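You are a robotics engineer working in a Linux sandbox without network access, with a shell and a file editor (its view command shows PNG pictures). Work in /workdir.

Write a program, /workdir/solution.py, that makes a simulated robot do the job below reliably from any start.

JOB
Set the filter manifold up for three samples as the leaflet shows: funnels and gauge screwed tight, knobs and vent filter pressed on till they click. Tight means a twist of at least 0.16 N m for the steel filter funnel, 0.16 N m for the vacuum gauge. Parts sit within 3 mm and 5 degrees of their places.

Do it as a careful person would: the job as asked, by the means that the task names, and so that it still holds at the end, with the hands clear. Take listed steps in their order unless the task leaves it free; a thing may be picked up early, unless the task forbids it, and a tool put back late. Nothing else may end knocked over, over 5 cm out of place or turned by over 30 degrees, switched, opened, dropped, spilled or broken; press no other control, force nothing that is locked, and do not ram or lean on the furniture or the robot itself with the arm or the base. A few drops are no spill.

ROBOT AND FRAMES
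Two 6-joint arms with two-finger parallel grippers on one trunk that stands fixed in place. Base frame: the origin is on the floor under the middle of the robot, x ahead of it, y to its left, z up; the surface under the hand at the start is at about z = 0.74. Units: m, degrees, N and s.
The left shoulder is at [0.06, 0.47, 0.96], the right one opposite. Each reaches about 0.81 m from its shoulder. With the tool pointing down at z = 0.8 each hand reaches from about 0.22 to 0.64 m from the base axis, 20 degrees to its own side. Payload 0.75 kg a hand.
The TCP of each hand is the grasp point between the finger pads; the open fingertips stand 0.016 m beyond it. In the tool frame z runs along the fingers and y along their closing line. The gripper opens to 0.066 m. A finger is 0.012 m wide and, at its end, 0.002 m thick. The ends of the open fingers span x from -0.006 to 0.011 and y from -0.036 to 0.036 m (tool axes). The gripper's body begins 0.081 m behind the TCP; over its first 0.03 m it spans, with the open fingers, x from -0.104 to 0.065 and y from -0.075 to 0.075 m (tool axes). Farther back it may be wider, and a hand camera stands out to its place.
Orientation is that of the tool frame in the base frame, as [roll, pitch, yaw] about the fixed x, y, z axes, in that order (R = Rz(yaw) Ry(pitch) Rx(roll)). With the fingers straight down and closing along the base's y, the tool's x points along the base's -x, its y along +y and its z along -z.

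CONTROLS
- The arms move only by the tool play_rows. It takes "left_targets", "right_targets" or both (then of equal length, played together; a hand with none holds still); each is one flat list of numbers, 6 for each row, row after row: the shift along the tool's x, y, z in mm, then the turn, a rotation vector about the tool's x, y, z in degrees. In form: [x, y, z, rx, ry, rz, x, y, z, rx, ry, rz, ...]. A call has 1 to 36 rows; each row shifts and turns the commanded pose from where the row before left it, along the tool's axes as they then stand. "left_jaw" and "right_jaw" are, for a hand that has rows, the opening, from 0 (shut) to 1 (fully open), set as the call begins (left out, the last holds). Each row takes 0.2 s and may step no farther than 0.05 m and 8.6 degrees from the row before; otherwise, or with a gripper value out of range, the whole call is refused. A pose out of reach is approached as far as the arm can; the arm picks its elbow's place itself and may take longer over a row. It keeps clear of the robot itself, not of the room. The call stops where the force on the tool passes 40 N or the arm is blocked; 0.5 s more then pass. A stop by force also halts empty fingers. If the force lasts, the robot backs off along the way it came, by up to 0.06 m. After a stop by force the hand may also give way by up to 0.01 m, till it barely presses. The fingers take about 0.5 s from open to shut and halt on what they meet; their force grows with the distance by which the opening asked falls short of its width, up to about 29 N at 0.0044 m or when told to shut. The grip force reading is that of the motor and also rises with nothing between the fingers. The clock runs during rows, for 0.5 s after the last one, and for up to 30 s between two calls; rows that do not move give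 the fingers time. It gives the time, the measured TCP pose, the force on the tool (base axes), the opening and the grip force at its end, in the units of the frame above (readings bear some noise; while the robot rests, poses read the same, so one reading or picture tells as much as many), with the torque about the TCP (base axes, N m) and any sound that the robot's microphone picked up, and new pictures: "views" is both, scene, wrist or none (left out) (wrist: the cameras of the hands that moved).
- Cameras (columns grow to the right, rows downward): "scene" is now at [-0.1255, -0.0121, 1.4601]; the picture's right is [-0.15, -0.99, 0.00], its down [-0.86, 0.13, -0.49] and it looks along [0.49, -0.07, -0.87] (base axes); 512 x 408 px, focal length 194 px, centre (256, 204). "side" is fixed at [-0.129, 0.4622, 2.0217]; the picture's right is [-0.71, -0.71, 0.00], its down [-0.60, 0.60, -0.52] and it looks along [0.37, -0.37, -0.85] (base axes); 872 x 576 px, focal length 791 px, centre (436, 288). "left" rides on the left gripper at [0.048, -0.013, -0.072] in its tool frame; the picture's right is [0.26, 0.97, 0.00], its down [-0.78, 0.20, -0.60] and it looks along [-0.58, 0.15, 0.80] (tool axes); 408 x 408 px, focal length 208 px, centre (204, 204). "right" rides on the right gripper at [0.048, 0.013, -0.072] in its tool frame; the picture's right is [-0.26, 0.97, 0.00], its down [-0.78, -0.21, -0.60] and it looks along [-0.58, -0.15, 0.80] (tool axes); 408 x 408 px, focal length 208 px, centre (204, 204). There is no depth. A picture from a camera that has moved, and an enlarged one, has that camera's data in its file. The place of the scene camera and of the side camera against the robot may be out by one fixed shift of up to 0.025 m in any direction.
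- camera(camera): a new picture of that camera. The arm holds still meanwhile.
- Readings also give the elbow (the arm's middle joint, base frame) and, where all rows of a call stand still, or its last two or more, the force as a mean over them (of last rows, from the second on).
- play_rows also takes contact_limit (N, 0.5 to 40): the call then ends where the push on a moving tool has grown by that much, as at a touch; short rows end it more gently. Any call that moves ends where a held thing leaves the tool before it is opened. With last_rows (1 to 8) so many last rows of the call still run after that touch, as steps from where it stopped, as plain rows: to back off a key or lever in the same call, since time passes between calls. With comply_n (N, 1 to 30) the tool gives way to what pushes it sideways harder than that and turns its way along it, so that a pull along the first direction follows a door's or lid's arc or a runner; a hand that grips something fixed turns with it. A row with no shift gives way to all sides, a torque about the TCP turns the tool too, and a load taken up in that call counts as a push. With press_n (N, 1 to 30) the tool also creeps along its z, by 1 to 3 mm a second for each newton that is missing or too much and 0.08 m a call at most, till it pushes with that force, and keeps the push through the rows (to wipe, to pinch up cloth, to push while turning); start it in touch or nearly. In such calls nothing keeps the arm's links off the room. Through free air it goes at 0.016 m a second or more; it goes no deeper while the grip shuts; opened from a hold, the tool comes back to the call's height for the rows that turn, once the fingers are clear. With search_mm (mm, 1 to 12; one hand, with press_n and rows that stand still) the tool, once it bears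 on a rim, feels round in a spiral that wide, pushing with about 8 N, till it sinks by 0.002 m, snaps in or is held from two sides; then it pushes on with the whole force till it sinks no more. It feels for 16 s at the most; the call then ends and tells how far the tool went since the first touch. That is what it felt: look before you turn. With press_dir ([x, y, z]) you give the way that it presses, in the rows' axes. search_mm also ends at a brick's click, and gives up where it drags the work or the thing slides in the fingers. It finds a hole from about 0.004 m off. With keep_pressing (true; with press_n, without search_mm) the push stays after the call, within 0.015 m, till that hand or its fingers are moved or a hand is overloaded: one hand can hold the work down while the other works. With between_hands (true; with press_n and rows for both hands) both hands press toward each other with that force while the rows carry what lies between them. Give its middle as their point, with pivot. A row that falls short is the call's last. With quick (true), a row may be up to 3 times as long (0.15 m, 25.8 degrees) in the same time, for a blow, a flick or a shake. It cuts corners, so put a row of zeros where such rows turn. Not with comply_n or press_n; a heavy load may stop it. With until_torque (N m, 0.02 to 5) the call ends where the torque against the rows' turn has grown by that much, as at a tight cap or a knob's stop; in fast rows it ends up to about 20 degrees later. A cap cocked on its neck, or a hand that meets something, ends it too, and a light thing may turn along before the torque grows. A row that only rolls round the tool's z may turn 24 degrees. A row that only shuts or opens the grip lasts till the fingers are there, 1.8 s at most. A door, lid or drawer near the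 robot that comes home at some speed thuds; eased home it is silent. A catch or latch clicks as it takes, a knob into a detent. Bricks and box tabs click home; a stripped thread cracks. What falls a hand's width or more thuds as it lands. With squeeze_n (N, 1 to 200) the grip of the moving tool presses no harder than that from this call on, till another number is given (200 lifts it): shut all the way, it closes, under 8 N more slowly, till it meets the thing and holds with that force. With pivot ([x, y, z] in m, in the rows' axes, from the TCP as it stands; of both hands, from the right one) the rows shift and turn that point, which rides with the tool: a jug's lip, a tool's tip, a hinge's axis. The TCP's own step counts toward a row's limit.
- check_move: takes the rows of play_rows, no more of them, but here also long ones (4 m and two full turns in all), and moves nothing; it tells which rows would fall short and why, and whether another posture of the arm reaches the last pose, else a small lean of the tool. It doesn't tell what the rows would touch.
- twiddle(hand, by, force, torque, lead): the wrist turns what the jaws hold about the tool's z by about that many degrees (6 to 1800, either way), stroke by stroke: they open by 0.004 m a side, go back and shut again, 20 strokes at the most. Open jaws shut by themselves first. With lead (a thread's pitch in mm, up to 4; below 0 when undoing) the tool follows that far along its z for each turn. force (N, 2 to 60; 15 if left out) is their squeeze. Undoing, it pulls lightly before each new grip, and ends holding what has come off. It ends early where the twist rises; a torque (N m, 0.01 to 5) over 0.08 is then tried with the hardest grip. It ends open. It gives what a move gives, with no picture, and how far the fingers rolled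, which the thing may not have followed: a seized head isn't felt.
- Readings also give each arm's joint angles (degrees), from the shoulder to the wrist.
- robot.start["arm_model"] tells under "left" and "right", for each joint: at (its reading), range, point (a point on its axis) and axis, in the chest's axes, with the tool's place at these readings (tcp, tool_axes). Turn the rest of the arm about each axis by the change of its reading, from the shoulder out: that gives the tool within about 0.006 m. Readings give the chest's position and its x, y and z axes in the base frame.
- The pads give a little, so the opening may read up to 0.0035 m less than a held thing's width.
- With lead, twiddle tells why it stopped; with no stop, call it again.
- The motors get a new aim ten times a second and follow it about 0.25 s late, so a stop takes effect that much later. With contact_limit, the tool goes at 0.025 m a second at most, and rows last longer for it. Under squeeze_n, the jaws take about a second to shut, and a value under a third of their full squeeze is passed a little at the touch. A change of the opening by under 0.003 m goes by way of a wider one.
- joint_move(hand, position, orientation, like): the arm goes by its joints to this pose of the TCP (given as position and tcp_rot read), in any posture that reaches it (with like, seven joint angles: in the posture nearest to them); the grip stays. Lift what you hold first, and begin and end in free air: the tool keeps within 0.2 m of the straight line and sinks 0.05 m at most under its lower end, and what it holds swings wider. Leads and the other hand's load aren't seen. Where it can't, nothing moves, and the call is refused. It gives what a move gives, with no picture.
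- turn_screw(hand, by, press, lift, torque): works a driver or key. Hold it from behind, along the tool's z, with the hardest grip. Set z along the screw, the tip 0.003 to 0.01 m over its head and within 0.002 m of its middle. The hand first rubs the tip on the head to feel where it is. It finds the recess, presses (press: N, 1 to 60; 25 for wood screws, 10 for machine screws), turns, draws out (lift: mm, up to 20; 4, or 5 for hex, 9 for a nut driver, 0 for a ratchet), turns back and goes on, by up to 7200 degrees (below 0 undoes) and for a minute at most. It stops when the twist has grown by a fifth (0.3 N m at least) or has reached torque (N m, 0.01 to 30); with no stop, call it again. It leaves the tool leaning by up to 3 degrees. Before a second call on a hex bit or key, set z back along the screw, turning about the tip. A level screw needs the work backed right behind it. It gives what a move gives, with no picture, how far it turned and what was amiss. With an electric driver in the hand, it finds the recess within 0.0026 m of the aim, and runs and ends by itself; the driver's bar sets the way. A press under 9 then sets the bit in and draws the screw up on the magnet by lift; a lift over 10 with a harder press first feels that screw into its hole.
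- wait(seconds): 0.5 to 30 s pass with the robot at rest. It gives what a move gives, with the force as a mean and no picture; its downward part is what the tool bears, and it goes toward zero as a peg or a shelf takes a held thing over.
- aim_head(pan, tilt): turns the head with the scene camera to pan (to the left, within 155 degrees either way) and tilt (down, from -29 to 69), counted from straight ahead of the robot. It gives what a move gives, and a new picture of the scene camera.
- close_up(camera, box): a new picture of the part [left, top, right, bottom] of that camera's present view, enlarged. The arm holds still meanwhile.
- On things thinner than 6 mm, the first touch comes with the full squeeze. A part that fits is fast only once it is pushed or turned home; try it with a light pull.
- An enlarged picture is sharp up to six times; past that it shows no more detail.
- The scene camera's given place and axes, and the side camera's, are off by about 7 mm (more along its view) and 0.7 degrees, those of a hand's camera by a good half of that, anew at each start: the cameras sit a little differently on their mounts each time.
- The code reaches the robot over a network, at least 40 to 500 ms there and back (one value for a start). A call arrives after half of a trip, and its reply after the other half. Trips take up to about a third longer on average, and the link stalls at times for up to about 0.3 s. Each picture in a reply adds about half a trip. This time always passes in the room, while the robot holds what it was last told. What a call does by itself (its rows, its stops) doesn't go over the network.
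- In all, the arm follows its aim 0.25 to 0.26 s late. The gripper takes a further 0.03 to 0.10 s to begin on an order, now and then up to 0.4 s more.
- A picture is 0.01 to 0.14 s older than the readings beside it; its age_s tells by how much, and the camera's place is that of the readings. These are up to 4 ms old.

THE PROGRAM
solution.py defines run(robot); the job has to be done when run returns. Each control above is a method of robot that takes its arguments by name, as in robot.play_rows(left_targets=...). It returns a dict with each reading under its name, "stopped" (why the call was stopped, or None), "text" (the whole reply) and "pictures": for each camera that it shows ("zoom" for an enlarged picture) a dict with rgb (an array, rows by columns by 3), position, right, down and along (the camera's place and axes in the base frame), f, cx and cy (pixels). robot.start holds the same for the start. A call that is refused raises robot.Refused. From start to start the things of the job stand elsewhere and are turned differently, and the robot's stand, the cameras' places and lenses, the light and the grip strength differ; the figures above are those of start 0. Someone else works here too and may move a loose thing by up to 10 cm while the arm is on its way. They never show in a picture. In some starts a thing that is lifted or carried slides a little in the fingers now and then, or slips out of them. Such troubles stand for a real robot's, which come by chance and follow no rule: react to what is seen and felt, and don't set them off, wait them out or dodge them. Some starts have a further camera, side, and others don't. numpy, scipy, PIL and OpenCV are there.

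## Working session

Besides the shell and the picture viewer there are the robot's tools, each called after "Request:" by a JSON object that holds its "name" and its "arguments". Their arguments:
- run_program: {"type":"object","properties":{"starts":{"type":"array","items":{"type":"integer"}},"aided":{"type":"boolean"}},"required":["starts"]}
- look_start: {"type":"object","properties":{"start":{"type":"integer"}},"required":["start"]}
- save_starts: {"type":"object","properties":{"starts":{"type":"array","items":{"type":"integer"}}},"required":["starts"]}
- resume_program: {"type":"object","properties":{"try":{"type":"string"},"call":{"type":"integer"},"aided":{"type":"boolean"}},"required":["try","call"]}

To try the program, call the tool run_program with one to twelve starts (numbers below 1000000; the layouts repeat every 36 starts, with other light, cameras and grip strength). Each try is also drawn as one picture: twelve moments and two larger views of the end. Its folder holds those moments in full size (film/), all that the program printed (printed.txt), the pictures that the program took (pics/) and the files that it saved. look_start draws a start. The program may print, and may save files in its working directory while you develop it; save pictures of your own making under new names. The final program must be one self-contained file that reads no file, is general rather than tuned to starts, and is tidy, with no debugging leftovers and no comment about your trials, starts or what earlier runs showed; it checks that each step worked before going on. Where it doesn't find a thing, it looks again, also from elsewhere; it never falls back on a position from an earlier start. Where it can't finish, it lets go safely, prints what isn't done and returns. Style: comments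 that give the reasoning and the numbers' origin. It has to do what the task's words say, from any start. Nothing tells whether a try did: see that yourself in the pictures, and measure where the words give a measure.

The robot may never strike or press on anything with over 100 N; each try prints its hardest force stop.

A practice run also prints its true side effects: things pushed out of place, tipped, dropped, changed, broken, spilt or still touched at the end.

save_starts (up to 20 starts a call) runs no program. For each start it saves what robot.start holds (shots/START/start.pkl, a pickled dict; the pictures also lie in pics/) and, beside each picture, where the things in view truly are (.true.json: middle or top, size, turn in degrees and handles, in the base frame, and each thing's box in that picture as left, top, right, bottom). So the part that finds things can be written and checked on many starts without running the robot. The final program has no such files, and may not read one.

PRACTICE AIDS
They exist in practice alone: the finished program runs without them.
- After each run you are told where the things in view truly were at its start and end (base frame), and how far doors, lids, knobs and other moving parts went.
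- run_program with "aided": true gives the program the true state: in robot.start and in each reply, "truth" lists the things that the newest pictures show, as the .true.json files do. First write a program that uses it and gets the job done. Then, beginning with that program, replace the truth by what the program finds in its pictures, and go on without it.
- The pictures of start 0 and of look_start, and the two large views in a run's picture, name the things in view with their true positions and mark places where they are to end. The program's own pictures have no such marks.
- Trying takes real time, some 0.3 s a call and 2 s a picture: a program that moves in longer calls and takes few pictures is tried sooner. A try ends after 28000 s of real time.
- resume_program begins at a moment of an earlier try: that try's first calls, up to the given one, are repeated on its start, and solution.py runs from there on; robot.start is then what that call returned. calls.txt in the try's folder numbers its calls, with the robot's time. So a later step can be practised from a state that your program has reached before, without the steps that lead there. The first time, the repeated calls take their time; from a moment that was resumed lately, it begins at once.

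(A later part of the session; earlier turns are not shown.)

View /tmp/a.png

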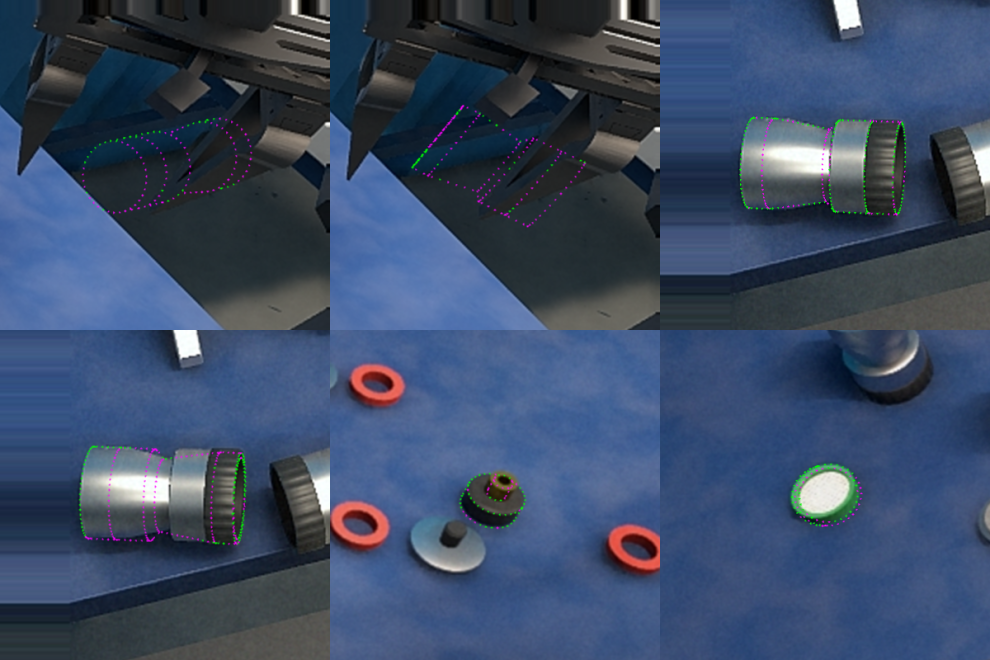

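```bash
cd /workdir && wc -l src/*.py dev/harness.py && cat src/00_head.py src/10_geometry.py src/20_shapes.py
```

```text
   16 src/00_head.py
   76 src/10_geometry.py
  110 src/20_shapes.py
  191 src/30_vision.py
   84 src/40_things.py
  163 src/45_finding.py
  266 src/50_arm.py
  127 src/60_bench.py
  152 src/65_plan.py
  401 src/70_job.py
   14 src/90_run.py
  101 dev/harness.py
 1701 total
"""Sets the filter manifold up."""

from collections import Counter, namedtuple
from contextlib import suppress
from functools import cached_property
from itertools import product

import cv2
import numpy as np
from numpy.linalg import norm
from scipy.linalg import block_diag
from scipy.spatial import ConvexHull
from scipy.spatial.distance import cdist
from scipy.spatial.transform import Rotation


# --------------------------------------------------------------------------
# Poses
# --------------------------------------------------------------------------

MM = 0.001
X, Y, Z = np.eye(3)
HERE = np.eye(4)


def turn(axis, degrees):
    return cv2.Rodrigues(np.radians(degrees) * axis)[0]


def pose(position=(0, 0, 0), rotation=None):
    T = np.eye(4)
    T[:3, 3] = position
    if rotation is not None:
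        T[:3, :3] = rotation
    return T


def inv(T):
    return pose(-T[:3, :3].T @ T[:3, 3], T[:3, :3].T)


def apply(T, points):
    return np.asarray(points) @ T[:3, :3].T + T[:3, 3]


def to_pose(step):
    """The pose of a step: three shifts (m) and a rotation vector (rad)."""
    return pose(step[:3], Rotation.from_rotvec(step[3:]).as_matrix())


def to_step(T):
    return np.r_[T[:3, 3], Rotation.from_matrix(T[:3, :3]).as_rotvec()]


def raised(T, height):
    return pose(Z * height) @ T


def unit(v):
    return v / (np.linalg.norm(v, axis=-1, keepdims=True) + 1e-12)


def lean(T):
    """Degrees between the z axis of a pose and that of its frame."""
    return np.degrees(np.arccos(np.clip(T[2, 2], -1, 1)))


def swing(a, b):
    """The least rotation that takes direction a to direction b."""
    axis = np.cross(a, b)
    return turn(unit(axis), np.degrees(np.arctan2(norm(axis), a @ b)))


def levelled(T, height):
    return pose((*T[:2, 3], height), swing(T[:3, 2], Z) @ T[:3, :3])


def carry(T):
    """Maps a small step in the frame T to the same step in T's parent."""
    A = np.zeros((6, 6))
    A[:3, :3] = A[3:, 3:] = T[:3, :3]
    A[:3, 3:] = np.cross(T[:3, 3], T[:3, :3].T).T
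    return A


def spread(mm, degrees, about=None):
    """Covariance of a small step, from its deviations along/about the axes."""
    s = np.r_[np.ones(3) * mm * MM, np.ones(3) * np.radians(degrees)]
    A = np.eye(6) if about is None else carry(about)
    return A @ np.diag(s ** 2) @ A.T


# --------------------------------------------------------------------------
# Shapes: what their edges look like from a point, and what they hide
# --------------------------------------------------------------------------

class Turned:
    """A turned body. Its profile and its further circles (bores, steps) are
    lists of (radius, height) in mm; the profile runs from bottom to top."""

    def __init__(self, profile, circles=(), at=(0, 0, 0), axis=Z, ends=True):
        self.profile = np.array(profile) * MM
        self.circles = np.array((list(profile) if ends else []) + list(circles)) * MM
        self.frame = pose(np.array(at) * MM, swing(Z, axis))
        self.walls = [(a, b) for a, b in zip(self.profile, self.profile[1:]) if b[1] > a[1]]

    def edges(self, eye, gap):
        """Points on the circles and the two flanks, with their directions."""
        eye = apply(inv(self.frame), eye)
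        points, ways = [], []
        for r, z in self.circles:
            a = np.linspace(0, 2 * np.pi, max(10, int(2 * np.pi * r / gap)), endpoint=False)
            points.append(np.c_[r * np.cos(a), r * np.sin(a), z + 0 * a])
            ways.append(np.c_[-np.sin(a), np.cos(a), 0 * a])
        for (r0, z0), (r1, z1) in self.walls:
            graze = (r0 + (r1 - r0) * (eye[2] - z0) / (z1 - z0)) / (norm(eye[:2]) + 1e-9)
            if abs(graze) < 0.95:
                for side in (-1, 1):
                    a = np.arctan2(eye[1], eye[0]) + side * np.arccos(graze)
                    out = np.array([np.cos(a), np.sin(a), 0])
                    p, w = along_line(out * r0 + Z * z0, out * r1 + Z * z1, gap)
                    points.append(p)
                    ways.append(w)
        if not points:
            return np.zeros((0, 3)), np.zeros((0, 3))
        return apply(self.frame, np.vstack(points)), np.vstack(ways) @ self.frame[:3, :3].T

    def hides(self, eye, points, margin):
        """Which sight lines pass through the body, grown by the margin."""
        back = inv(self.frame)
        eye = apply(back, eye)
        d = apply(back, points) - eye
        dz = np.where(abs(d[:, 2]) < 1e-9, 1e-9, d[:, 2])
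        hidden = np.zeros(len(d), bool)
        bottom, top = self.profile[0, 1], self.profile[-1, 1]
        for (r0, z0), (r1, z1) in self.walls:
            low = z0 - (margin if z0 == bottom else -0.05 * MM)
            high = z1 + (margin if z1 == top else -0.05 * MM)
            ta, tb = (low - eye[2]) / dz, (high - eye[2]) / dz
            t0, t1 = np.maximum(np.minimum(ta, tb), 0), np.minimum(np.maximum(ta, tb), 1)
            slope = (r1 - r0) / (z1 - z0)
            r = r0 + margin + slope * (eye[2] - z0)
            # Inside the wall's cone, a t^2 + 2 b t + c is below zero.
            a = d[:, 0] ** 2 + d[:, 1] ** 2 - (slope * dz) ** 2
            b = d[:, :2] @ eye[:2] - r * slope * dz
            c = eye[:2] @ eye[:2] - r * r
            for t in (t0, t1, np.clip(-b / np.maximum(a, 1e-12), t0, t1)):
                hidden |= (t0 < t1) & (a * t * t + 2 * b * t + c < 0)
        return hidden


class Block:
    """The convex hull of some corners (mm); lines names the pairs of corners
    whose edges show well."""

    def __init__(self, corners, lines=()):
        self.corners = np.array(corners) * MM
        self.lines = lines
        self.faces = np.unique(ConvexHull(self.corners).equations.round(6), axis=0)

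    def edges(self, eye, gap):
        parts = [along_line(self.corners[i], self.corners[j], gap) for i, j in self.lines]
        parts.append((np.zeros((0, 3)), np.zeros((0, 3))))
        return np.vstack([p for p, _ in parts]), np.vstack([w for _, w in parts])

    def hides(self, eye, points, margin):
        outside = self.faces[:, :3] @ eye + self.faces[:, 3] - margin
        rate = (points - eye) @ self.faces[:, :3].T
        t = -outside / np.where(abs(rate) < 1e-12, 1e-12, rate)
        return np.where(rate < 0, t, 0).max(1, initial=0) < np.where(rate >= 0, t, 1).min(1, initial=1)


def along_line(a, b, gap):
    n = int(norm(b - a) / gap)
    t = (np.arange(n)[:, None] + 0.5) / max(n, 1)
    return a + t * (b - a), np.tile(unit(b - a), (n, 1))


def hidden_by(things, eye, points, margin):
    """things is a list of (shape, pose); a shape is a list of bodies."""
    hidden = np.zeros(len(points), bool)
    for shape, T in things:
        back = inv(T)
        own_eye, own = apply(back, eye), apply(back, points)
        for body in shape:
            hidden |= body.hides(own_eye, own, margin)
    return hidden


def visible_edges(things, eye, gap):
    points, ways = [], []
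    for shape, T in things:
        for body in shape:
            p, w = body.edges(apply(inv(T), eye), gap)
            points.append(apply(T, p))
            ways.append(w @ T[:3, :3].T)
    points, ways = np.vstack(points), np.vstack(ways)
    # Shrunk a little, so that no body hides its own outline.
    seen = ~hidden_by(things, eye, points, -0.15 * MM)
    return points[seen], ways[seen]
```

```bash
cd /workdir && cat src/30_vision.py src/40_things.py
```

```text
# --------------------------------------------------------------------------
# Fitting shapes to the edges in a picture
# --------------------------------------------------------------------------

# Bounds on red less green and on blue less green, both over the brightness, and
# on the brightness: wide enough for shade, glare and a colour cast.
COLOURS = {
    "yellow": ((-0.12, -1, 70), (0.3, -0.13, 255)),
    "red": ((0.3, -0.2, 60), (1, 0.15, 255)),
    "green": ((-1, -1, 40), (-0.2, -0.1, 255)),
    "white": ((-0.1, -0.12, 150), (0.1, 0.1, 255)),
    "grey": ((-0.1, -0.1, 80), (0.1, 0.09, 235)),
    "black": ((-0.2, -0.12, 0), (0.15, 0.18, 105)),
    "steel": ((-0.3, -0.12, 85), (0.1, 0.19, 255)),
    "table": ((-0.3, 0.17, 45), (-0.02, 0.5, 255)),
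}


class View:
    """A picture with its pinhole model and its colour gradients."""

    def __init__(self, picture):
        self.rgb = np.asarray(picture["rgb"])
        self.f = picture["f"]
        # Pixel centres lie half a pixel inside the corner that cx, cy count from.
        self.centre = np.array([picture["cx"], picture["cy"]]) - 0.5
        self.size = np.array(self.rgb.shape[1::-1])
        axes = np.c_[picture["right"], picture["down"], picture["along"]]
        self.told = pose(picture["position"], Rotation.from_matrix(axes).as_matrix())
        # The square root gives edges in the shade as much say as those in the glare.
        tone = cv2.GaussianBlur(np.sqrt(self.rgb.astype(np.float32) + 10), (0, 0), 0.8)
        self.gx = cv2.Scharr(tone, cv2.CV_32F, 1, 0) / 32
        self.gy = cv2.Scharr(tone, cv2.CV_32F, 0, 1) / 32
        self.power = (self.gx ** 2 + self.gy ** 2).sum(2)
        # Most pixels are on no edge, so the median gradient is the grain.
        self.faint = max(0.2, 2.5 * float(np.sqrt(np.median(self.power))))

    @cached_property
    def colours(self):
        r, g, b = cv2.split(cv2.GaussianBlur(self.rgb.astype(np.float32), (0, 0), 0.7))
        bright = np.maximum(r, np.maximum(g, b)).clip(0, 255)
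        shade = np.dstack([(r - g) / (bright + 20), (b - g) / (bright + 20), bright])
        found = {name: cv2.inRange(shade, *bounds) / np.float32(255) for name, bounds in COLOURS.items()}
        return found | {"not table": 1 - found["table"]}

    def project(self, points):
        return points[..., :2] / np.maximum(points[..., 2:], 1e-3) * self.f + self.centre

    def ray(self, pixel):
        return np.r_[(np.asarray(pixel) - self.centre) / self.f, 1]

    def shows(self, pixels, border=2):
        return np.all((pixels > border) & (pixels < self.size - 1 - border), axis=-1)

    def trace(self, T, points, ways):
        """Pixels of edge points at the pose T, and the edges' normals there."""
        at = self.project(apply(T, points))
        way = unit(self.project(apply(T, points + ways * 1e-4)) - at)
        return at, np.c_[-way[:, 1], way[:, 0]]

    def edge_offsets(self, at, normals, reach):
        """How far along each normal the likeliest edge lies; nan for none."""
        steps = np.arange(-reach - 1, reach + 1.01, 0.5)
        grid = at[:, None] + normals[:, None] * steps[:, None]
        gx, gy = sample(self.gx, grid), sample(self.gy, grid)
        nx, ny = normals[:, 0, None, None], normals[:, 1, None, None]
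        across = norm(gx * nx + gy * ny, axis=2)
        along = norm(gy * nx - gx * ny, axis=2)[:, 2:-2]
        mid = across[:, 2:-2]
        peak = ((mid >= across[:, 1:-3]) & (mid > across[:, 3:-1])
                & (mid > self.faint) & (along < 0.6 * mid))
        worth = peak * mid / (mid + 2 * self.faint) * np.exp(-(steps[2:-2] / reach) ** 2)
        i, k = np.arange(len(at)), worth.argmax(1) + 2
        a, b, c = across[i, k - 2], across[i, k], across[i, k + 2]
        fine = np.clip(0.5 * (c - a) / np.maximum(2 * b - a - c, 1e-6), -0.5, 0.5)
        return np.where(peak.any(1), steps[k] + fine, np.nan)

    @cached_property
    def field(self):
        """Edge directions as doubled angles, so that dark-to-light and
        light-to-dark count alike: polished steel shows both."""
        scale = 1 / (self.power + (2 * self.faint) ** 2)
        field = np.dstack([(self.gx ** 2 - self.gy ** 2).sum(2) * scale,
                           2 * (self.gx * self.gy).sum(2) * scale])
        # Less its surroundings: the broad sheen along a tube is no edge.
        return cv2.GaussianBlur(field, (0, 0), 1.2) - 0.8 * cv2.GaussianBlur(field, (0, 0), 5)

    def shift_scores(self, at, normals, reach):
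        """How well the points lie on like edges, for each shift within reach."""
        pad = cv2.split(cv2.copyMakeBorder(self.field, *[reach] * 4, cv2.BORDER_CONSTANT))
        n = 2 * reach + 1
        score = np.zeros((n, n), np.float32)
        inside = self.shows(at)
        for (u, v), (x, y) in zip(np.rint(at[inside]).astype(int), normals[inside].tolist()):
            score += pad[0][v:v + n, u:u + n] * (x * x - y * y)
            score += pad[1][v:v + n, u:u + n] * (2 * x * y)
        return score / len(at)


def sample(image, pixels):
    return cv2.remap(image, pixels.astype(np.float32), None, cv2.INTER_LINEAR,
                     borderMode=cv2.BORDER_REPLICATE)


def peaks(score, apart, count):
    """The highest local maxima, as ((column, row), value)."""
    rows, cols = np.nonzero(score == cv2.dilate(score, np.ones((2 * apart + 1,) * 2, np.uint8)))
    order = np.argsort(-score[rows, cols])[:count]
    return [(np.array([cols[i], rows[i]]), float(score[rows[i], cols[i]])) for i in order]


# T: the things' frame in the camera's; cov: its covariance in the things'
# frame; share: the part of their visible edges that was found; count: how many
# edge points that is; surprise: deviations between the guess and the fit.
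Fit = namedtuple("Fit", "T cov share count surprise")


def outline(view, things, T, screens=(), pixels=3.0):
    """Edge points of the things that the view should show, pixels apart.
    screens are other things, posed in the camera's frame, that may be in the way."""
    eye = inv(T)[:3, 3]
    near = min(norm(apply(P, body.frame[:3, 3]) - eye) if isinstance(body, Turned)
               else norm(apply(P, body.corners[0]) - eye)
               for shape, P in things for body in shape)
    points, ways = visible_edges(things, eye, max(0.5 * MM, pixels * near / view.f))
    ahead = apply(T, points)
    keep = (ahead[:, 2] > 0.015) & view.shows(view.project(ahead))
    keep[keep] = ~hidden_by(screens, np.zeros(3), ahead[keep], 1.2 * MM)
    return points[keep], ways[keep]


def refine(view, points, ways, T, guess, cov, reaches):
    """Gauss-Newton on the distances to the nearest edges, held by the guess."""
    hold = np.linalg.inv(cov)
    # Neighbouring points err alike, so that a whole outline is worth about 40
    # independent readings of 0.35 px.
    worth = min(1.0, 40 / len(points)) / 0.35 ** 2
    for reach in reaches:
        at, normals = view.trace(T, points, ways)
        miss = view.edge_offsets(at, normals, reach)
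        found = np.isfinite(miss)
        miss, p, n = miss[found], points[found], normals[found]
        c = apply(T, p)
        push = np.c_[n, -(n * c[:, :2]).sum(1) / c[:, 2]] * (view.f / c[:, 2:]) @ T[:3, :3]
        J = np.c_[push, np.cross(p, push)]
        off = to_step(inv(guess) @ T)
        step = np.zeros(6)
        for _ in range(4):
            w = worth / (1 + ((miss - J @ step) / (0.4 * reach)) ** 2) ** 2
            info = hold + J.T @ (J * w[:, None])
            step = np.linalg.solve(info, J.T @ (w * miss) - hold @ off)
        T = T @ to_pose(step)
    count = int((abs(miss - J @ step) < 0.8).sum())
    off = to_step(inv(guess) @ T)
    return Fit(T, np.linalg.inv(info), count / len(points), count, np.sqrt(off @ hold @ off))


def fit(view, things, guess, cov, screens=(), tries=0):
    """The pose near the guess at which the things' edges lie on the picture's.
    With tries, so many poses drawn from the covariance are slid over the picture
    first, and the best of them compete."""
    nothing = Fit(guess, cov, 0.0, 0, 0.0)
    points, ways = outline(view, things, guess, screens, 5.0)
    if len(points) < 8:
        return nothing
    starts = [guess]
    if tries:
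        middle = points.mean(0)
        at = view.project(apply(guess, middle))
        J = np.array([view.project(apply(guess @ to_pose(e * 1e-5), middle)) - at
                      for e in np.eye(6)]).T / 1e-5
        scatter = J @ cov @ J.T
        reach = int(np.clip(3 * np.sqrt(scatter.diagonal().max()), 6, 60))
        # A shift in the picture is made by the step that the covariance finds cheapest.
        gain = cov @ J.T @ np.linalg.inv(scatter)
        draws = np.random.default_rng(0).standard_normal((tries, 6)) @ np.linalg.cholesky(cov).T
        draws[0] = 0
        slid = []
        for step in draws - draws @ (gain @ J).T:
            score = view.shift_scores(*view.trace(guess @ to_pose(step), points, ways), reach)
            slid += [(value, guess @ to_pose(step + gain @ (spot - reach)))
                     for spot, value in peaks(score, 4, 2)]
        starts += [T for _, T in sorted(slid, key=lambda s: -s[0])[:2 + tries // 6]]
    rough = [refine(view, points, ways, T, guess, cov, (6, 5, 4, 3, 2.5)) for T in starts]
    best = max(rough, key=lambda r: r.share - 0.002 * r.surprise ** 2)
    points, ways = outline(view, things, best.T, screens)
    if len(points) < 8:
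        return nothing
    return refine(view, points, ways, best.T, guess, cov, (4, 3, 2.5, 2, 2))



# --------------------------------------------------------------------------
# The things of the job. Sizes (mm) are measured on their outlines.
# --------------------------------------------------------------------------

TABLE = 0.74


class Kind:
    """A kind of part, with its origin in the middle of its underside.
    tip: how high the fingertips stand when they hold it; width: the grip there.
    band: the middle height of the band that the fingers close on.
    paint: rings (radius, height, colour) by which it is told from the others.
    falls: the tilts at which it may lie once it has fallen; a flat part leans on a neighbour."""

    def __init__(self, name, profile, circles, tip, width, band, paint, falls=(15, 30, 50), fixing="laid", turns=0):
        self.name, self.tip, self.width, self.band = name, tip * MM, width * MM, band * MM
        self.paint, self.falls, self.fixing, self.turns = paint, falls, fixing, turns
        self.shape = [Turned(profile, circles)]
        self.radius, self.height = np.max(profile, 0) * MM
        self.middle = Z * self.height / 2

    def resting(self, place, tilt, heading):
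        """Its pose with its middle over a place on the table and its top tilted to that heading."""
        R = turn(Z, heading) @ turn(Y, tilt)
        lowest = (self.shape[0].profile @ R[2, ::2]).min()
        return pose((*(place - R @ self.middle)[:2], TABLE - lowest), R)


KNOB = Kind("valve knob", [(11.3, 0), (11.7, 17.5)], [],
            tip=3, width=24, band=9, paint=[(3, 18, "yellow"), (8, 18, "yellow")],
            falls=(90, 180), fixing="pressed")
GAUGE = Kind("vacuum gauge", [(7, 0), (7, 14), (21.8, 14), (21.8, 29.6), (19.2, 31.2)], [],
             tip=7, width=44, band=21, paint=[(8, 31.2, "white"), (16, 31.2, "white"), (21.8, 25, "black")],
             falls=(43, 90, 180), fixing="screwed", turns=3)
VENT = Kind("vent filter", [(7.6, 0), (7.6, 12), (16, 12), (16, 20), (3.6, 20), (3.6, 28)], [],
            tip=7, width=32, band=16, paint=[(7, 20, "white"), (13, 20, "white")],
            falls=(55, 90, 147), fixing="pressed")
SUPPORT = Kind("filter support", [(22, 0), (22, 9), (18, 9), (18, 12), (16.75, 13)], [],
               tip=1.5, width=44, band=5, paint=[(5, 13, "grey"), (14, 13, "grey")])
HOLDER = Kind("membrane holder", [(22, 0), (22, 11)], [(18.6, 11)],
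              tip=2.5, width=44, band=6, paint=[(20.3, 11, "green"), (9, 11, "white")])
RING = Kind("seal ring", [(17.5, 0), (17.5, 3.9), (22, 3.9), (22, 11)], [(13.7, 11)],
            tip=5, width=44, band=8, paint=[(16, 11, "red"), (20, 11, "red")])
FUNNEL = Kind("funnel", [(28.5, 0), (28.5, 17.3), (28.3, 38.2), (22.4, 43.7), (28, 79), (28, 92)], [(25.1, 92)],
              tip=68, width=56, band=82, paint=[(16, 92, "black"), (28.5, 8, "black")],
              falls=(90,), fixing="screwed", turns=2)
LID = Kind("funnel lid", [(22, 0), (22, 5), (28, 5), (28, 8.3), (7.35, 10.4), (8.3, 24.5), (7.1, 26)], [],
           tip=13, width=16, band=19, paint=[(4, 26, "black"), (17, 9.5, "steel")])
KINDS = (KNOB, GAUGE, VENT, SUPPORT, HOLDER, RING, FUNNEL, LID)

# The manifold's origin is on the table under its middle station; its valves
# point to -x and its hose nipple to -y.
STATIONS = (95, 0, -95)
DISC_TOP, VALVE_X, VALVE_TOP, PORT_Y, PORT_TOP = 66, -56, 40, 163, 58


def manifold_shape():
    shape = [Turned([(15, -187), (15, 187)], at=(0, 0, 30), axis=Y, ends=False)]
    for y in STATIONS:
        disc = [(23.7, -15.5), (23.7, 0), (7, 0)]
        shape += [Turned(disc + [(7, 4.1), (6, 5.1)], disc + [(3.8, 5.1)], (0, y, DISC_TOP), ends=False),
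                  Turned([(11, -24), (11, 0), (4, 0), (4, 8.6)], at=(VALVE_X, y, VALVE_TOP)),
                  Turned([(5.6, VALVE_X), (5.6, 0)], at=(0, y, 31.5), axis=X, ends=False)]
    foot = [(-68, 4), (-68, 15.4), (-22, 51.5), (22, 51.5), (68, 15.4), (68, 4)]
    lines = [(k + i, k + (i + 1) % 6) for k in (0, 6) for i in range(6)] + [(i, i + 6) for i in range(6)]
    for side, radius, height in ((1, 3.1, 9), (-1, 4, 7)):
        shape += [Turned([(10, -27.5), (10, 0), (radius, 0), (radius, height)], at=(0, side * PORT_Y, PORT_TOP)),
                  Block([(x, side * y, z) for y in (187, 202.4) for x, z in foot], lines)]
    return shape


MANIFOLD = manifold_shape()


def fingers(opening):
    """The two wedge-shaped fingers in the tool frame, each with its wider root."""
    wedge = [(9.14, 0, 16.25), (-0.91, 0, 16), (8.86, 2.17, 16.25), (-25.96, 6.8, -55),
             (20.46, 25.52, -40), (20.09, 5.36, -40), (-25.96, 20, -55)]
    root = [(x, y, z) for y in (6.5, 28) for x, z in ((20, -40), (27, -48), (27, -56), (-26, -56))]
    out = Y * (opening / MM / 2 + 0.23)
    return [Block((corners + out) * (1, side, 1), lines) for side in (1, -1)
            for corners, lines in ((wedge, [(0, 1), (1, 3), (2, 4), (0, 5)]), (root, []))]
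```

```bash
cd /workdir && cat src/45_finding.py src/50_arm.py
```

```text
# --------------------------------------------------------------------------
# Finding things on the table, in any camera's picture
# --------------------------------------------------------------------------

def sliding(mm, degrees=0.01):
    """Covariance of a thing that stands level at a known height."""
    return spread(np.array([mm, mm, 0.3]), np.array([0.1, 0.1, degrees]))


def lying(kind, T, mm):
    """Covariance of a fallen part, whose tilt and heading are in doubt as well."""
    return spread(np.array([mm, mm, 1]), 4, pose(kind.middle, T[:3, :3].T))


def circle(radius, height, count=24):
    a = np.linspace(0, 2 * np.pi, count, endpoint=False)
    return np.c_[radius * np.cos(a), radius * np.sin(a), np.full(count, height)]


def on_table(view, camera, pixel):
    way = camera[:3, :3] @ view.ray(pixel)
    return camera[:3, 3] + way * (TABLE - camera[2, 3]) / min(way[2], -0.2)


def best_shift(view, camera, things, T, reach, screens=(), pixels=6):
    """The level shift, within reach, that lays things at T best on the picture's edges: (score, shift)."""
    seen = inv(camera) @ T
    points, ways = outline(view, things, seen, screens, pixels)
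    if len(points) < 8:
        return 0, np.zeros(3)
    n = int(np.clip(reach * view.f / norm(seen[:3, 3]), 4, 60))
    (spot, value), = peaks(view.shift_scores(*view.trace(seen, points, ways), n), 4, 1)
    at = view.project(seen[:3, 3])
    return value * len(points), on_table(view, camera, at + spot - n) - on_table(view, camera, at)


def paint_share(view, kind, T, screens):
    """How much of its least well matched colour a part at T shows; None if it is hidden."""
    shares = []
    for radius, height, colour in kind.paint:
        points = circle(radius * MM, height * MM)
        points = apply(T, points[~hidden_by([(kind.shape, HERE)], inv(T)[:3, 3], points, -0.3 * MM)])
        at = view.project(points)
        at = at[view.shows(at) & ~hidden_by(screens, np.zeros(3), points, MM)]
        if len(at) >= 6:
            shares.append(sample(view.colours[colour], at[None]).mean())
        elif not shares:
            return None
    return min(shares)


def likely_places(view, camera, around, rings, count=5):
    """Where the table, seen from above, has these rings of colour with blue so far around."""
    cell = 2.5 * MM
    corners = np.array([on_table(view, camera, view.size * (u, v)) for u in (0, 1) for v in (0, 1)])
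    low, high = np.maximum(corners.min(0)[:2], (0.1, -1.0)), np.minimum(corners.max(0)[:2], (0.85, 0.6))
    if np.any(high - low < 0.05):
        return []
    grid = np.dstack(np.meshgrid(*[np.arange(a, b, cell) for a, b in zip(low, high)], TABLE))

    def share(radius, height, colour):
        at = view.project(apply(inv(camera), grid + Z * height))
        n = int(radius / cell) + 1
        kernel = np.maximum(1 - abs(np.hypot(*np.mgrid[-n:n + 1, -n:n + 1]) - radius / cell), 0)
        return cv2.filter2D(sample(view.colours[colour], at) * view.shows(at), -1, kernel / kernel.sum())

    score = np.sqrt(share(around + 8 * MM, 0, "table").clip(0))
    for radius, height, colour in rings:
        # Of a ring on the side wall, less than half is ever in sight.
        most = 0.4 if radius * MM >= around else 1
        score *= np.minimum(share(radius * MM, height * MM, colour) / most, 1)
    return [grid[row, col] for (col, row), value in peaks(score, 5, count) if value > 0.06]


Sighting = namedtuple("Sighting", "score kind pose view camera")


def edge_score(view, kind, f):
    """How well a fit's edges match; a part that is half hidden can't score in full."""
    whole = len(visible_edges([(kind.shape, HERE)], inv(f.T)[:3, 3], 3 * norm(f.T[:3, 3]) / view.f)[0])
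    return np.sqrt(f.share * f.count / whole)


def standing(view, camera, kinds, known):
    """All that may be a part of these kinds standing on the table.
    known: the things, with their poses, whose places are known already."""
    screens = [(shape, inv(camera) @ T) for shape, T in known]
    for kind in kinds:
        for place in likely_places(view, camera, kind.radius, kind.paint):
            guess = inv(camera) @ pose(place)
            if paint_share(view, kind, guess, screens):
                f = fit(view, [(kind.shape, HERE)], guess, sliding(4), screens, tries=1)
                score = edge_score(view, kind, f) * np.sqrt(paint_share(view, kind, f.T, screens) or 0)
                yield Sighting(score, kind, levelled(camera @ f.T, TABLE), view, camera)


def fallen(view, camera, kinds, known):
    """The same for parts that lie tipped over. Each blot on the table that is
    no known thing is tried in all the ways in which they can lie."""
    screens = [(shape, inv(camera) @ T) for shape, T in known]
    for kind in kinds:
        things, size = [(kind.shape, HERE)], min(kind.radius, kind.height / 2) / MM
        blot = [(0.3 * size, size, "not table"), (0.8 * size, size, "not table")]
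        inside = np.vstack([circle(0.8 * r, z) for r, z in kind.shape[0].profile]) * 0.9 + 0.1 * kind.middle
        for place in likely_places(view, camera, np.hypot(kind.radius, kind.height / 2), blot, 14):
            if hidden_by(known, camera[:3, 3], [place + Z * size * MM], 4 * MM)[0]:
                continue
            rough = []
            for tilt in kind.falls:
                for heading in range(0, 360, 15 if tilt < 180 else 360):
                    T = kind.resting(place, tilt, heading)
                    value, shift = best_shift(view, camera, things, T, 0.6 * kind.radius, screens)
                    rough.append((value, pose(shift) @ T))
            for _, T in sorted(rough, key=lambda r: -r[0])[:5]:
                f = fit(view, things, inv(camera) @ T, lying(kind, T, 3), screens)
                at = view.project(apply(f.T, inside))[None]
                own = np.max([sample(view.colours[colour], at) for _, _, colour in kind.paint], 0).mean()
                paint = min(1, 3 * own) * sample(view.colours["not table"], at).mean()
                yield Sighting(0.8 * edge_score(view, kind, f) * np.sqrt(paint), kind, camera @ f.T, view, camera)


def best_sightings(found, wanted, known, least):
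    """Takes the best of the sightings that don't contradict one another;
    wanted tells how many of each kind."""
    taken = []
    for s in sorted(found, key=lambda s: -s.score):
        if s.score < least or sum(t.kind is s.kind for t in taken) >= wanted[s.kind]:
            continue
        others = known + [(t.kind.shape, t.pose) for t in taken]
        screens = [(shape, inv(s.camera) @ T) for shape, T in others]
        middles = [T[:3, 3] for _, T in known] + [apply(t.pose, t.kind.middle) for t in taken]
        apart = norm((middles - apply(s.pose, s.kind.middle))[:, :2], axis=1).min() > s.kind.radius + 0.008
        if apart and (lean(s.pose) > 1 or paint_share(s.view, s.kind, inv(s.camera) @ s.pose, screens)):
            taken.append(s)
    return taken


def find_manifold(views, assembly):
    """The manifold's pose and the scene camera's, corrected so that the manifold
    stands level on the table; None if no picture shows it."""
    rough = []
    for view in views:
        for u, v in product((0.3, 0.5, 0.7), (0.15, 0.38, 0.62, 0.85)):
            middle = view.size * (u, v)
            guess = inv(view.told) @ pose(on_table(view, view.told, middle))
            points, ways = outline(view, assembly, guess, pixels=10)
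            for yaw in range(-12, 13, 3):
                score = view.shift_scores(*view.trace(guess @ pose(rotation=turn(Z, yaw)), points, ways), 60)
                (spot, value), = peaks(score, 4, 1)
                place = on_table(view, view.told, middle + spot - 60)
                rough.append((value * len(points), view, pose(place, turn(Z, yaw))))
    fits = []
    for _, view, T in sorted(rough, key=lambda r: -r[0])[:5]:
        guess = inv(view.told) @ T
        cov = spread(15, 0.7, inv(guess)) + sliding(15, 2)
        fits.append(fit(view, assembly, guess, cov, tries=40))
    best = max(fits, key=lambda f: f.count * f.share)
    if best.share < 0.55:
        return None
    level = levelled(views[0].told @ best.T, TABLE)
    return level, level @ inv(best.T)


# --------------------------------------------------------------------------
# The arms
# --------------------------------------------------------------------------

# From robot.start["arm_model"]. Joints: base turn, shoulder, elbow, forearm
# roll, wrist bend, tool roll. Poses here count from the shoulder.
UPPER_ARM, FOREARM, HAND = np.array([0.05955, 0, 0.3]), 0.3, 0.1997
JOINT_RANGE = np.array([(-120, -100, 27, -80, 14, -165), (120, 69.3, 172, 80, 122, 165)])
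DOWN = np.diag([-1.0, 1, -1])
FLANGE = turn(Y, -90) @ DOWN


def forward(q):
    R = turn(Z, q[0]) @ turn(Y, q[1])
    elbow = R @ UPPER_ARM
    R = R @ turn(Y, q[2] - 90)
    wrist = elbow + R[:, 0] * FOREARM
    R = R @ turn(X, q[3]) @ turn(Y, q[4]) @ turn(X, q[5])
    return pose(wrist + R[:, 0] * HAND, R @ FLANGE)


def inverse(T):
    """The elbow-up joints for a pose. Out of reach, the arm comes out stretched,
    which is beyond JOINT_RANGE."""
    wrist = T[:3, 3] - HAND * T[:3, 2]
    a, d = norm(UPPER_ARM), norm(wrist)
    base, rise, crook, upper, lower = np.degrees([
        np.arctan2(wrist[1], wrist[0]), np.arcsin(wrist[2] / d), np.arcsin(UPPER_ARM[2] / a),
        np.arccos(min(1, (a * a + d * d - FOREARM ** 2) / (2 * a * d))),
        np.arccos(min(1, (FOREARM ** 2 + d * d - a * a) / (2 * FOREARM * d)))])
    shoulder, slope = crook - rise - upper, lower - rise
    R = (turn(Z, base) @ turn(Y, slope)).T @ T[:3, :3] @ FLANGE.T
    hand = np.degrees([np.arctan2(R[1, 0], -R[2, 0]), np.arccos(R[0, 0].clip(-1, 1)), np.arctan2(R[0, 1], R[0, 2])])
    return np.r_[base, shoulder, slope + 90 - shoulder, hand]


def in_range(q):
    return bool(np.all((q >= JOINT_RANGE[0]) & (q <= JOINT_RANGE[1])))


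def row_length(a, b):
    """The step between two postures, as a share of what a row may hold (50 mm, 0.15 rad)."""
    step = to_step(inv(forward(a)) @ forward(b))
    return max(norm(step[:3]) / 0.05, norm(step[3:]) / 0.15)


def row_ends(length):
    """The shares of a way, so many full rows long, at which its rows end. They
    start gently and die away, so that no joint coasts beyond where it is led."""
    left, step = [0.0], 0.012
    while left[-1] < length or len(left) < 2:
        left.append(left[-1] + step)
        step = min(2.2 * step, 1, max(0.2, 0.55 * (length - left[-1])))
    return 1 - np.array(left[-2::-1]) / left[-1]


class Arm:
    """One arm: where its tool truly is, and how to get it to a true pose."""

    # What the joints' offsets leave unexplained; it changes with the posture.
    SLACK = spread(1.0, 0.25)

    def __init__(self, robot, side):
        self.robot, self.side = robot, side
        self.sign = 1 if side == "left" else -1
        self.shoulder = np.array([0.06, self.sign * 0.47, 0.96])
        self.mount = pose((0.0483, -self.sign * 0.0128, -0.072),
                          turn(Z, self.sign * 165.18) @ turn(Y, 36.64) @ turn(Z, -90))
        # A Kalman filter learns from the hand camera how the readings err: the
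        # shoulder's shift against the scene camera's frame (m), an offset for
        # each joint (degrees), and the slack.
        self.errors = np.zeros(15)
        self.cov = block_diag(np.diag(np.square([0.018, 0.018, 0.005, 0.8, 1, 1, 3, 3, 3])), self.SLACK)
        # What moves have taught about sag and play, beyond the usual values.
        self.more_sag, self.more_play = np.zeros(6), np.zeros(6)
        self.load = None  # the part in the fingers,
        self.held = None  # its pose in the tool frame,
        self.grip = None  # and the grip by which it was taken
        self.q, self.heard = None, ""
        self.note(robot.start)
        self.lose_aim()

    # ---- Readings and what they truly mean

    def note(self, reply):
        self.reply = reply
        self.heard += str(reply.get("heard", ""))
        rotation = Rotation.from_euler("xyz", reply[self.side + "_tcp_rot"], degrees=True).as_matrix()
        q = inverse(pose(reply[self.side + "_position"] - self.shoulder, rotation))
        if self.q is not None:
            kept = np.exp(-norm(q - self.q) / 60)
            fade = np.r_[np.ones(9), np.full(6, kept)]
            self.errors *= fade
            self.cov *= np.outer(fade, fade)
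            self.cov[9:, 9:] += (1 - kept ** 2) * self.SLACK
        self.q = q
        self.opening = reply[self.side + "_grip_width"]

    def true_pose(self, q, errors=None):
        errors = self.errors if errors is None else errors
        return pose(self.shoulder + errors[:3]) @ forward(q + errors[3:9]) @ to_pose(errors[9:])

    def joints(self, T):
        T = pose(-self.shoulder - self.errors[:3]) @ T @ inv(to_pose(self.errors[9:]))
        return inverse(T) - self.errors[3:9]

    @property
    def tool(self):
        return self.true_pose(self.q)

    @property
    def camera(self):
        return self.tool @ self.mount

    @property
    def twist(self):
        """The torque that resists a clockwise turn, seen from above."""
        return -np.dot(self.reply[self.side + "_ft_torque"], self.tool[:3, 2])

    @property
    def click(self):
        """The last sound of a snap fit: "snap" as it takes, "pop" as it comes loose."""
        return max((word for word in ("snap", "pop") if word in self.heard), key=self.heard.rfind, default=None)

    # ---- Looking

    def view(self):
        return View(self.robot.camera(camera=self.side)["pictures"][self.side])

    def find_camera(self, view):
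        """Finds how the camera sits on the hand, from where it sees the fingers."""
        f = fit(view, [(fingers(self.opening), HERE)], inv(self.mount), spread(3.5, 0.3, self.mount), tries=80)
        if f.share > 0.65:
            self.mount = inv(f.T)
        return f.share > 0.65

    def screens(self, things):
        """The fingers, their load and these things, in the camera's frame."""
        own = [(fingers(self.opening), HERE)] + ([(self.load.kind.shape, self.held)] if self.load else [])
        world = inv(self.camera)
        return [(shape, inv(self.mount) @ T) for shape, T in own] + [(shape, world @ T) for shape, T in things]

    def sway(self, T):
        """How each of the filter's errors seems to move a thing at T."""
        back = inv(self.tool)
        steps = [to_step(back @ self.true_pose(self.q, self.errors + 1e-5 * e)) / 1e-5 for e in np.eye(15)]
        return -carry(inv(back @ T)) @ np.transpose(steps)

    def sight(self, view, things, T, doubt, others, tries):
        """Fits things that are believed at T, give or take the covariance doubt."""
        J = self.sway(T)
        return fit(view, things, inv(self.camera) @ T, J @ self.cov @ J.T + doubt, self.screens(others), tries)

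    def learn(self, f, T, doubt):
        """Takes the arm's share of what a sighting showed; gives the things' new pose."""
        J = self.sway(T)
        before = J @ self.cov @ J.T + doubt
        gain = self.cov @ J.T @ np.linalg.inv(before)
        self.errors = self.errors + gain @ to_step(inv(T) @ self.camera @ f.T)
        self.cov = self.cov - gain @ (before - f.cov) @ gain.T
        self.cov = (self.cov + self.cov.T) / 2
        return self.camera @ f.T

    # ---- Moving

    def sag(self, q):
        """Degrees by which the joints hang beyond their aim; the shoulder's grows with the reach."""
        return self.more_sag + (0, 2.35 * norm(forward(q)[:2, 3]), 0.5, 0, 0, 0)

    def play(self, q):
        """Degrees by which friction stops the joints short of where they would hang."""
        return self.more_play + (0.22, 1.45 * norm(forward(q)[:2, 3]), 0.48, 0.12, 0.15, 0.25)

    def lose_aim(self):
        self.aim, self.aim_known = self.q - self.sag(self.q), False

    def set_aim(self, q):
        """Rows count from the pose last commanded, which no reading tells and a
        stop changes. A joint move to a pose close by makes it known again."""
        T = forward(q)
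        like = np.insert(q * (-self.sign, 1, 1, -self.sign, 1, -self.sign), 2, 0)
        self.note(self.robot.joint_move(
            hand=self.side, position=(T[:3, 3] + self.shoulder).tolist(), like=like.tolist(),
            orientation=Rotation.from_matrix(T[:3, :3]).as_euler("xyz", degrees=True).tolist()))
        self.aim, self.aim_known = q, True

    def rows(self, aims, opening=None, **options):
        """Plays one row to each of these joint aims; tells whether all were played."""
        if opening is not None:
            options[self.side + "_jaw"] = min(1.0, opening / 0.066)
        aims = [q for a, b in zip([self.aim, *aims], aims) for q in np.linspace(a, b, 2 + int(row_length(a, b) / 0.97))[1:]]
        for first in range(0, len(aims), 36):
            some = list(aims[first:first + 36])
            poses = [forward(q) for q in [self.aim] + some]
            steps = np.array([to_step(inv(a) @ b) for a, b in zip(poses, poses[1:])])
            options[self.side + "_targets"] = np.c_[steps[:, :3] / MM, np.degrees(steps[:, 3:])].ravel().tolist()
            self.note(self.robot.play_rows(**options))
            self.aim = some[-1]
            if self.reply["stopped"] or "out of reach" in self.reply["text"]:
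                self.lose_aim()
                return False
        return True

    def leads(self, stops):
        """The aims that lead the joints to these stops, each from ahead by its
        play, after one that takes the play up; and the ways that they last pull."""
        if not self.aim_known:
            self.relax()
        pull, aims = np.zeros(6), []
        for before, q in zip([self.q, *stops], stops):
            pull = np.clip(pull + (q - before) / 0.03, -1, 1)
            if not aims:
                aims.append(before - self.sag(before) + pull * self.play(before))
            aims.append(q - self.sag(q) + pull * self.play(q))
        return aims, pull

    def follow(self, path, free=True, **options):
        """Follows a path of joints. In free air, its miss corrects sag and play."""
        path = np.vstack([self.q, path])
        way = np.cumsum([0] + [row_length(a, b) / 0.75 for a, b in zip(path, path[1:])])
        aims, pull = self.leads(np.transpose([np.interp(row_ends(way[-1]) * way[-1], way, joint) for joint in path.T]))
        if not self.rows(aims, **options):
            raise Trouble(f"the {self.side} hand was stopped: {self.reply['stopped'] or 'out of reach'}")
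        if free:
            miss = np.clip(self.q - path[-1], -1, 1)
            self.more_sag = np.clip(self.more_sag + 0.45 * miss * abs(pull), -2, 2)
            self.more_play = np.clip(self.more_play - 0.12 * miss * pull, -0.12, 0.4)

    def line(self, goal, start=None):
        """The joints along the straight way to a pose."""
        start = self.tool if start is None else start
        step = to_step(inv(start) @ goal)
        count = 1 + int(max(norm(step[:3]) / 0.008, norm(step[3:]) / 0.07))
        return [self.joints(start @ to_pose(step * (i + 1) / count)) for i in range(count)]

    def move(self, goal, **options):
        self.follow(self.line(goal), **options)

    def steer(self, goal, within, **options):
        """Friction makes small moves miss by a millimetre or so; this goes on till
        the miss is within so many mm, sideways and in height."""
        for _ in range(4):
            self.move(goal, **options)
            miss = (self.tool - goal)[:3, 3] / MM
            if norm(miss[:2]) < within[0] and abs(miss[2]) < within[1]:
                break

    def press(self, newtons, rows):
        """Pushes straight down, then eases off where the tool has got to."""
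        self.rows([self.aim] * rows, press_n=newtons, press_dir=(-self.tool[2, :3]).tolist())
        self.relax()

    def relax(self):
        self.lose_aim()
        self.set_aim(self.aim)

    def jaws(self, opening, squeeze=200):
        """Still rows cover the gripper's delay and its travel, which is slower under a limit."""
        if not self.aim_known:
            self.relax()
        self.rows([self.aim] * (3 if squeeze == 200 else 5), opening, squeeze_n=squeeze)

    def grips(self, kind):
        """The pads give, so that the opening reads some 1.5 mm under the width."""
        return abs(self.opening + 1.5 * MM - kind.width) < 4 * MM
```

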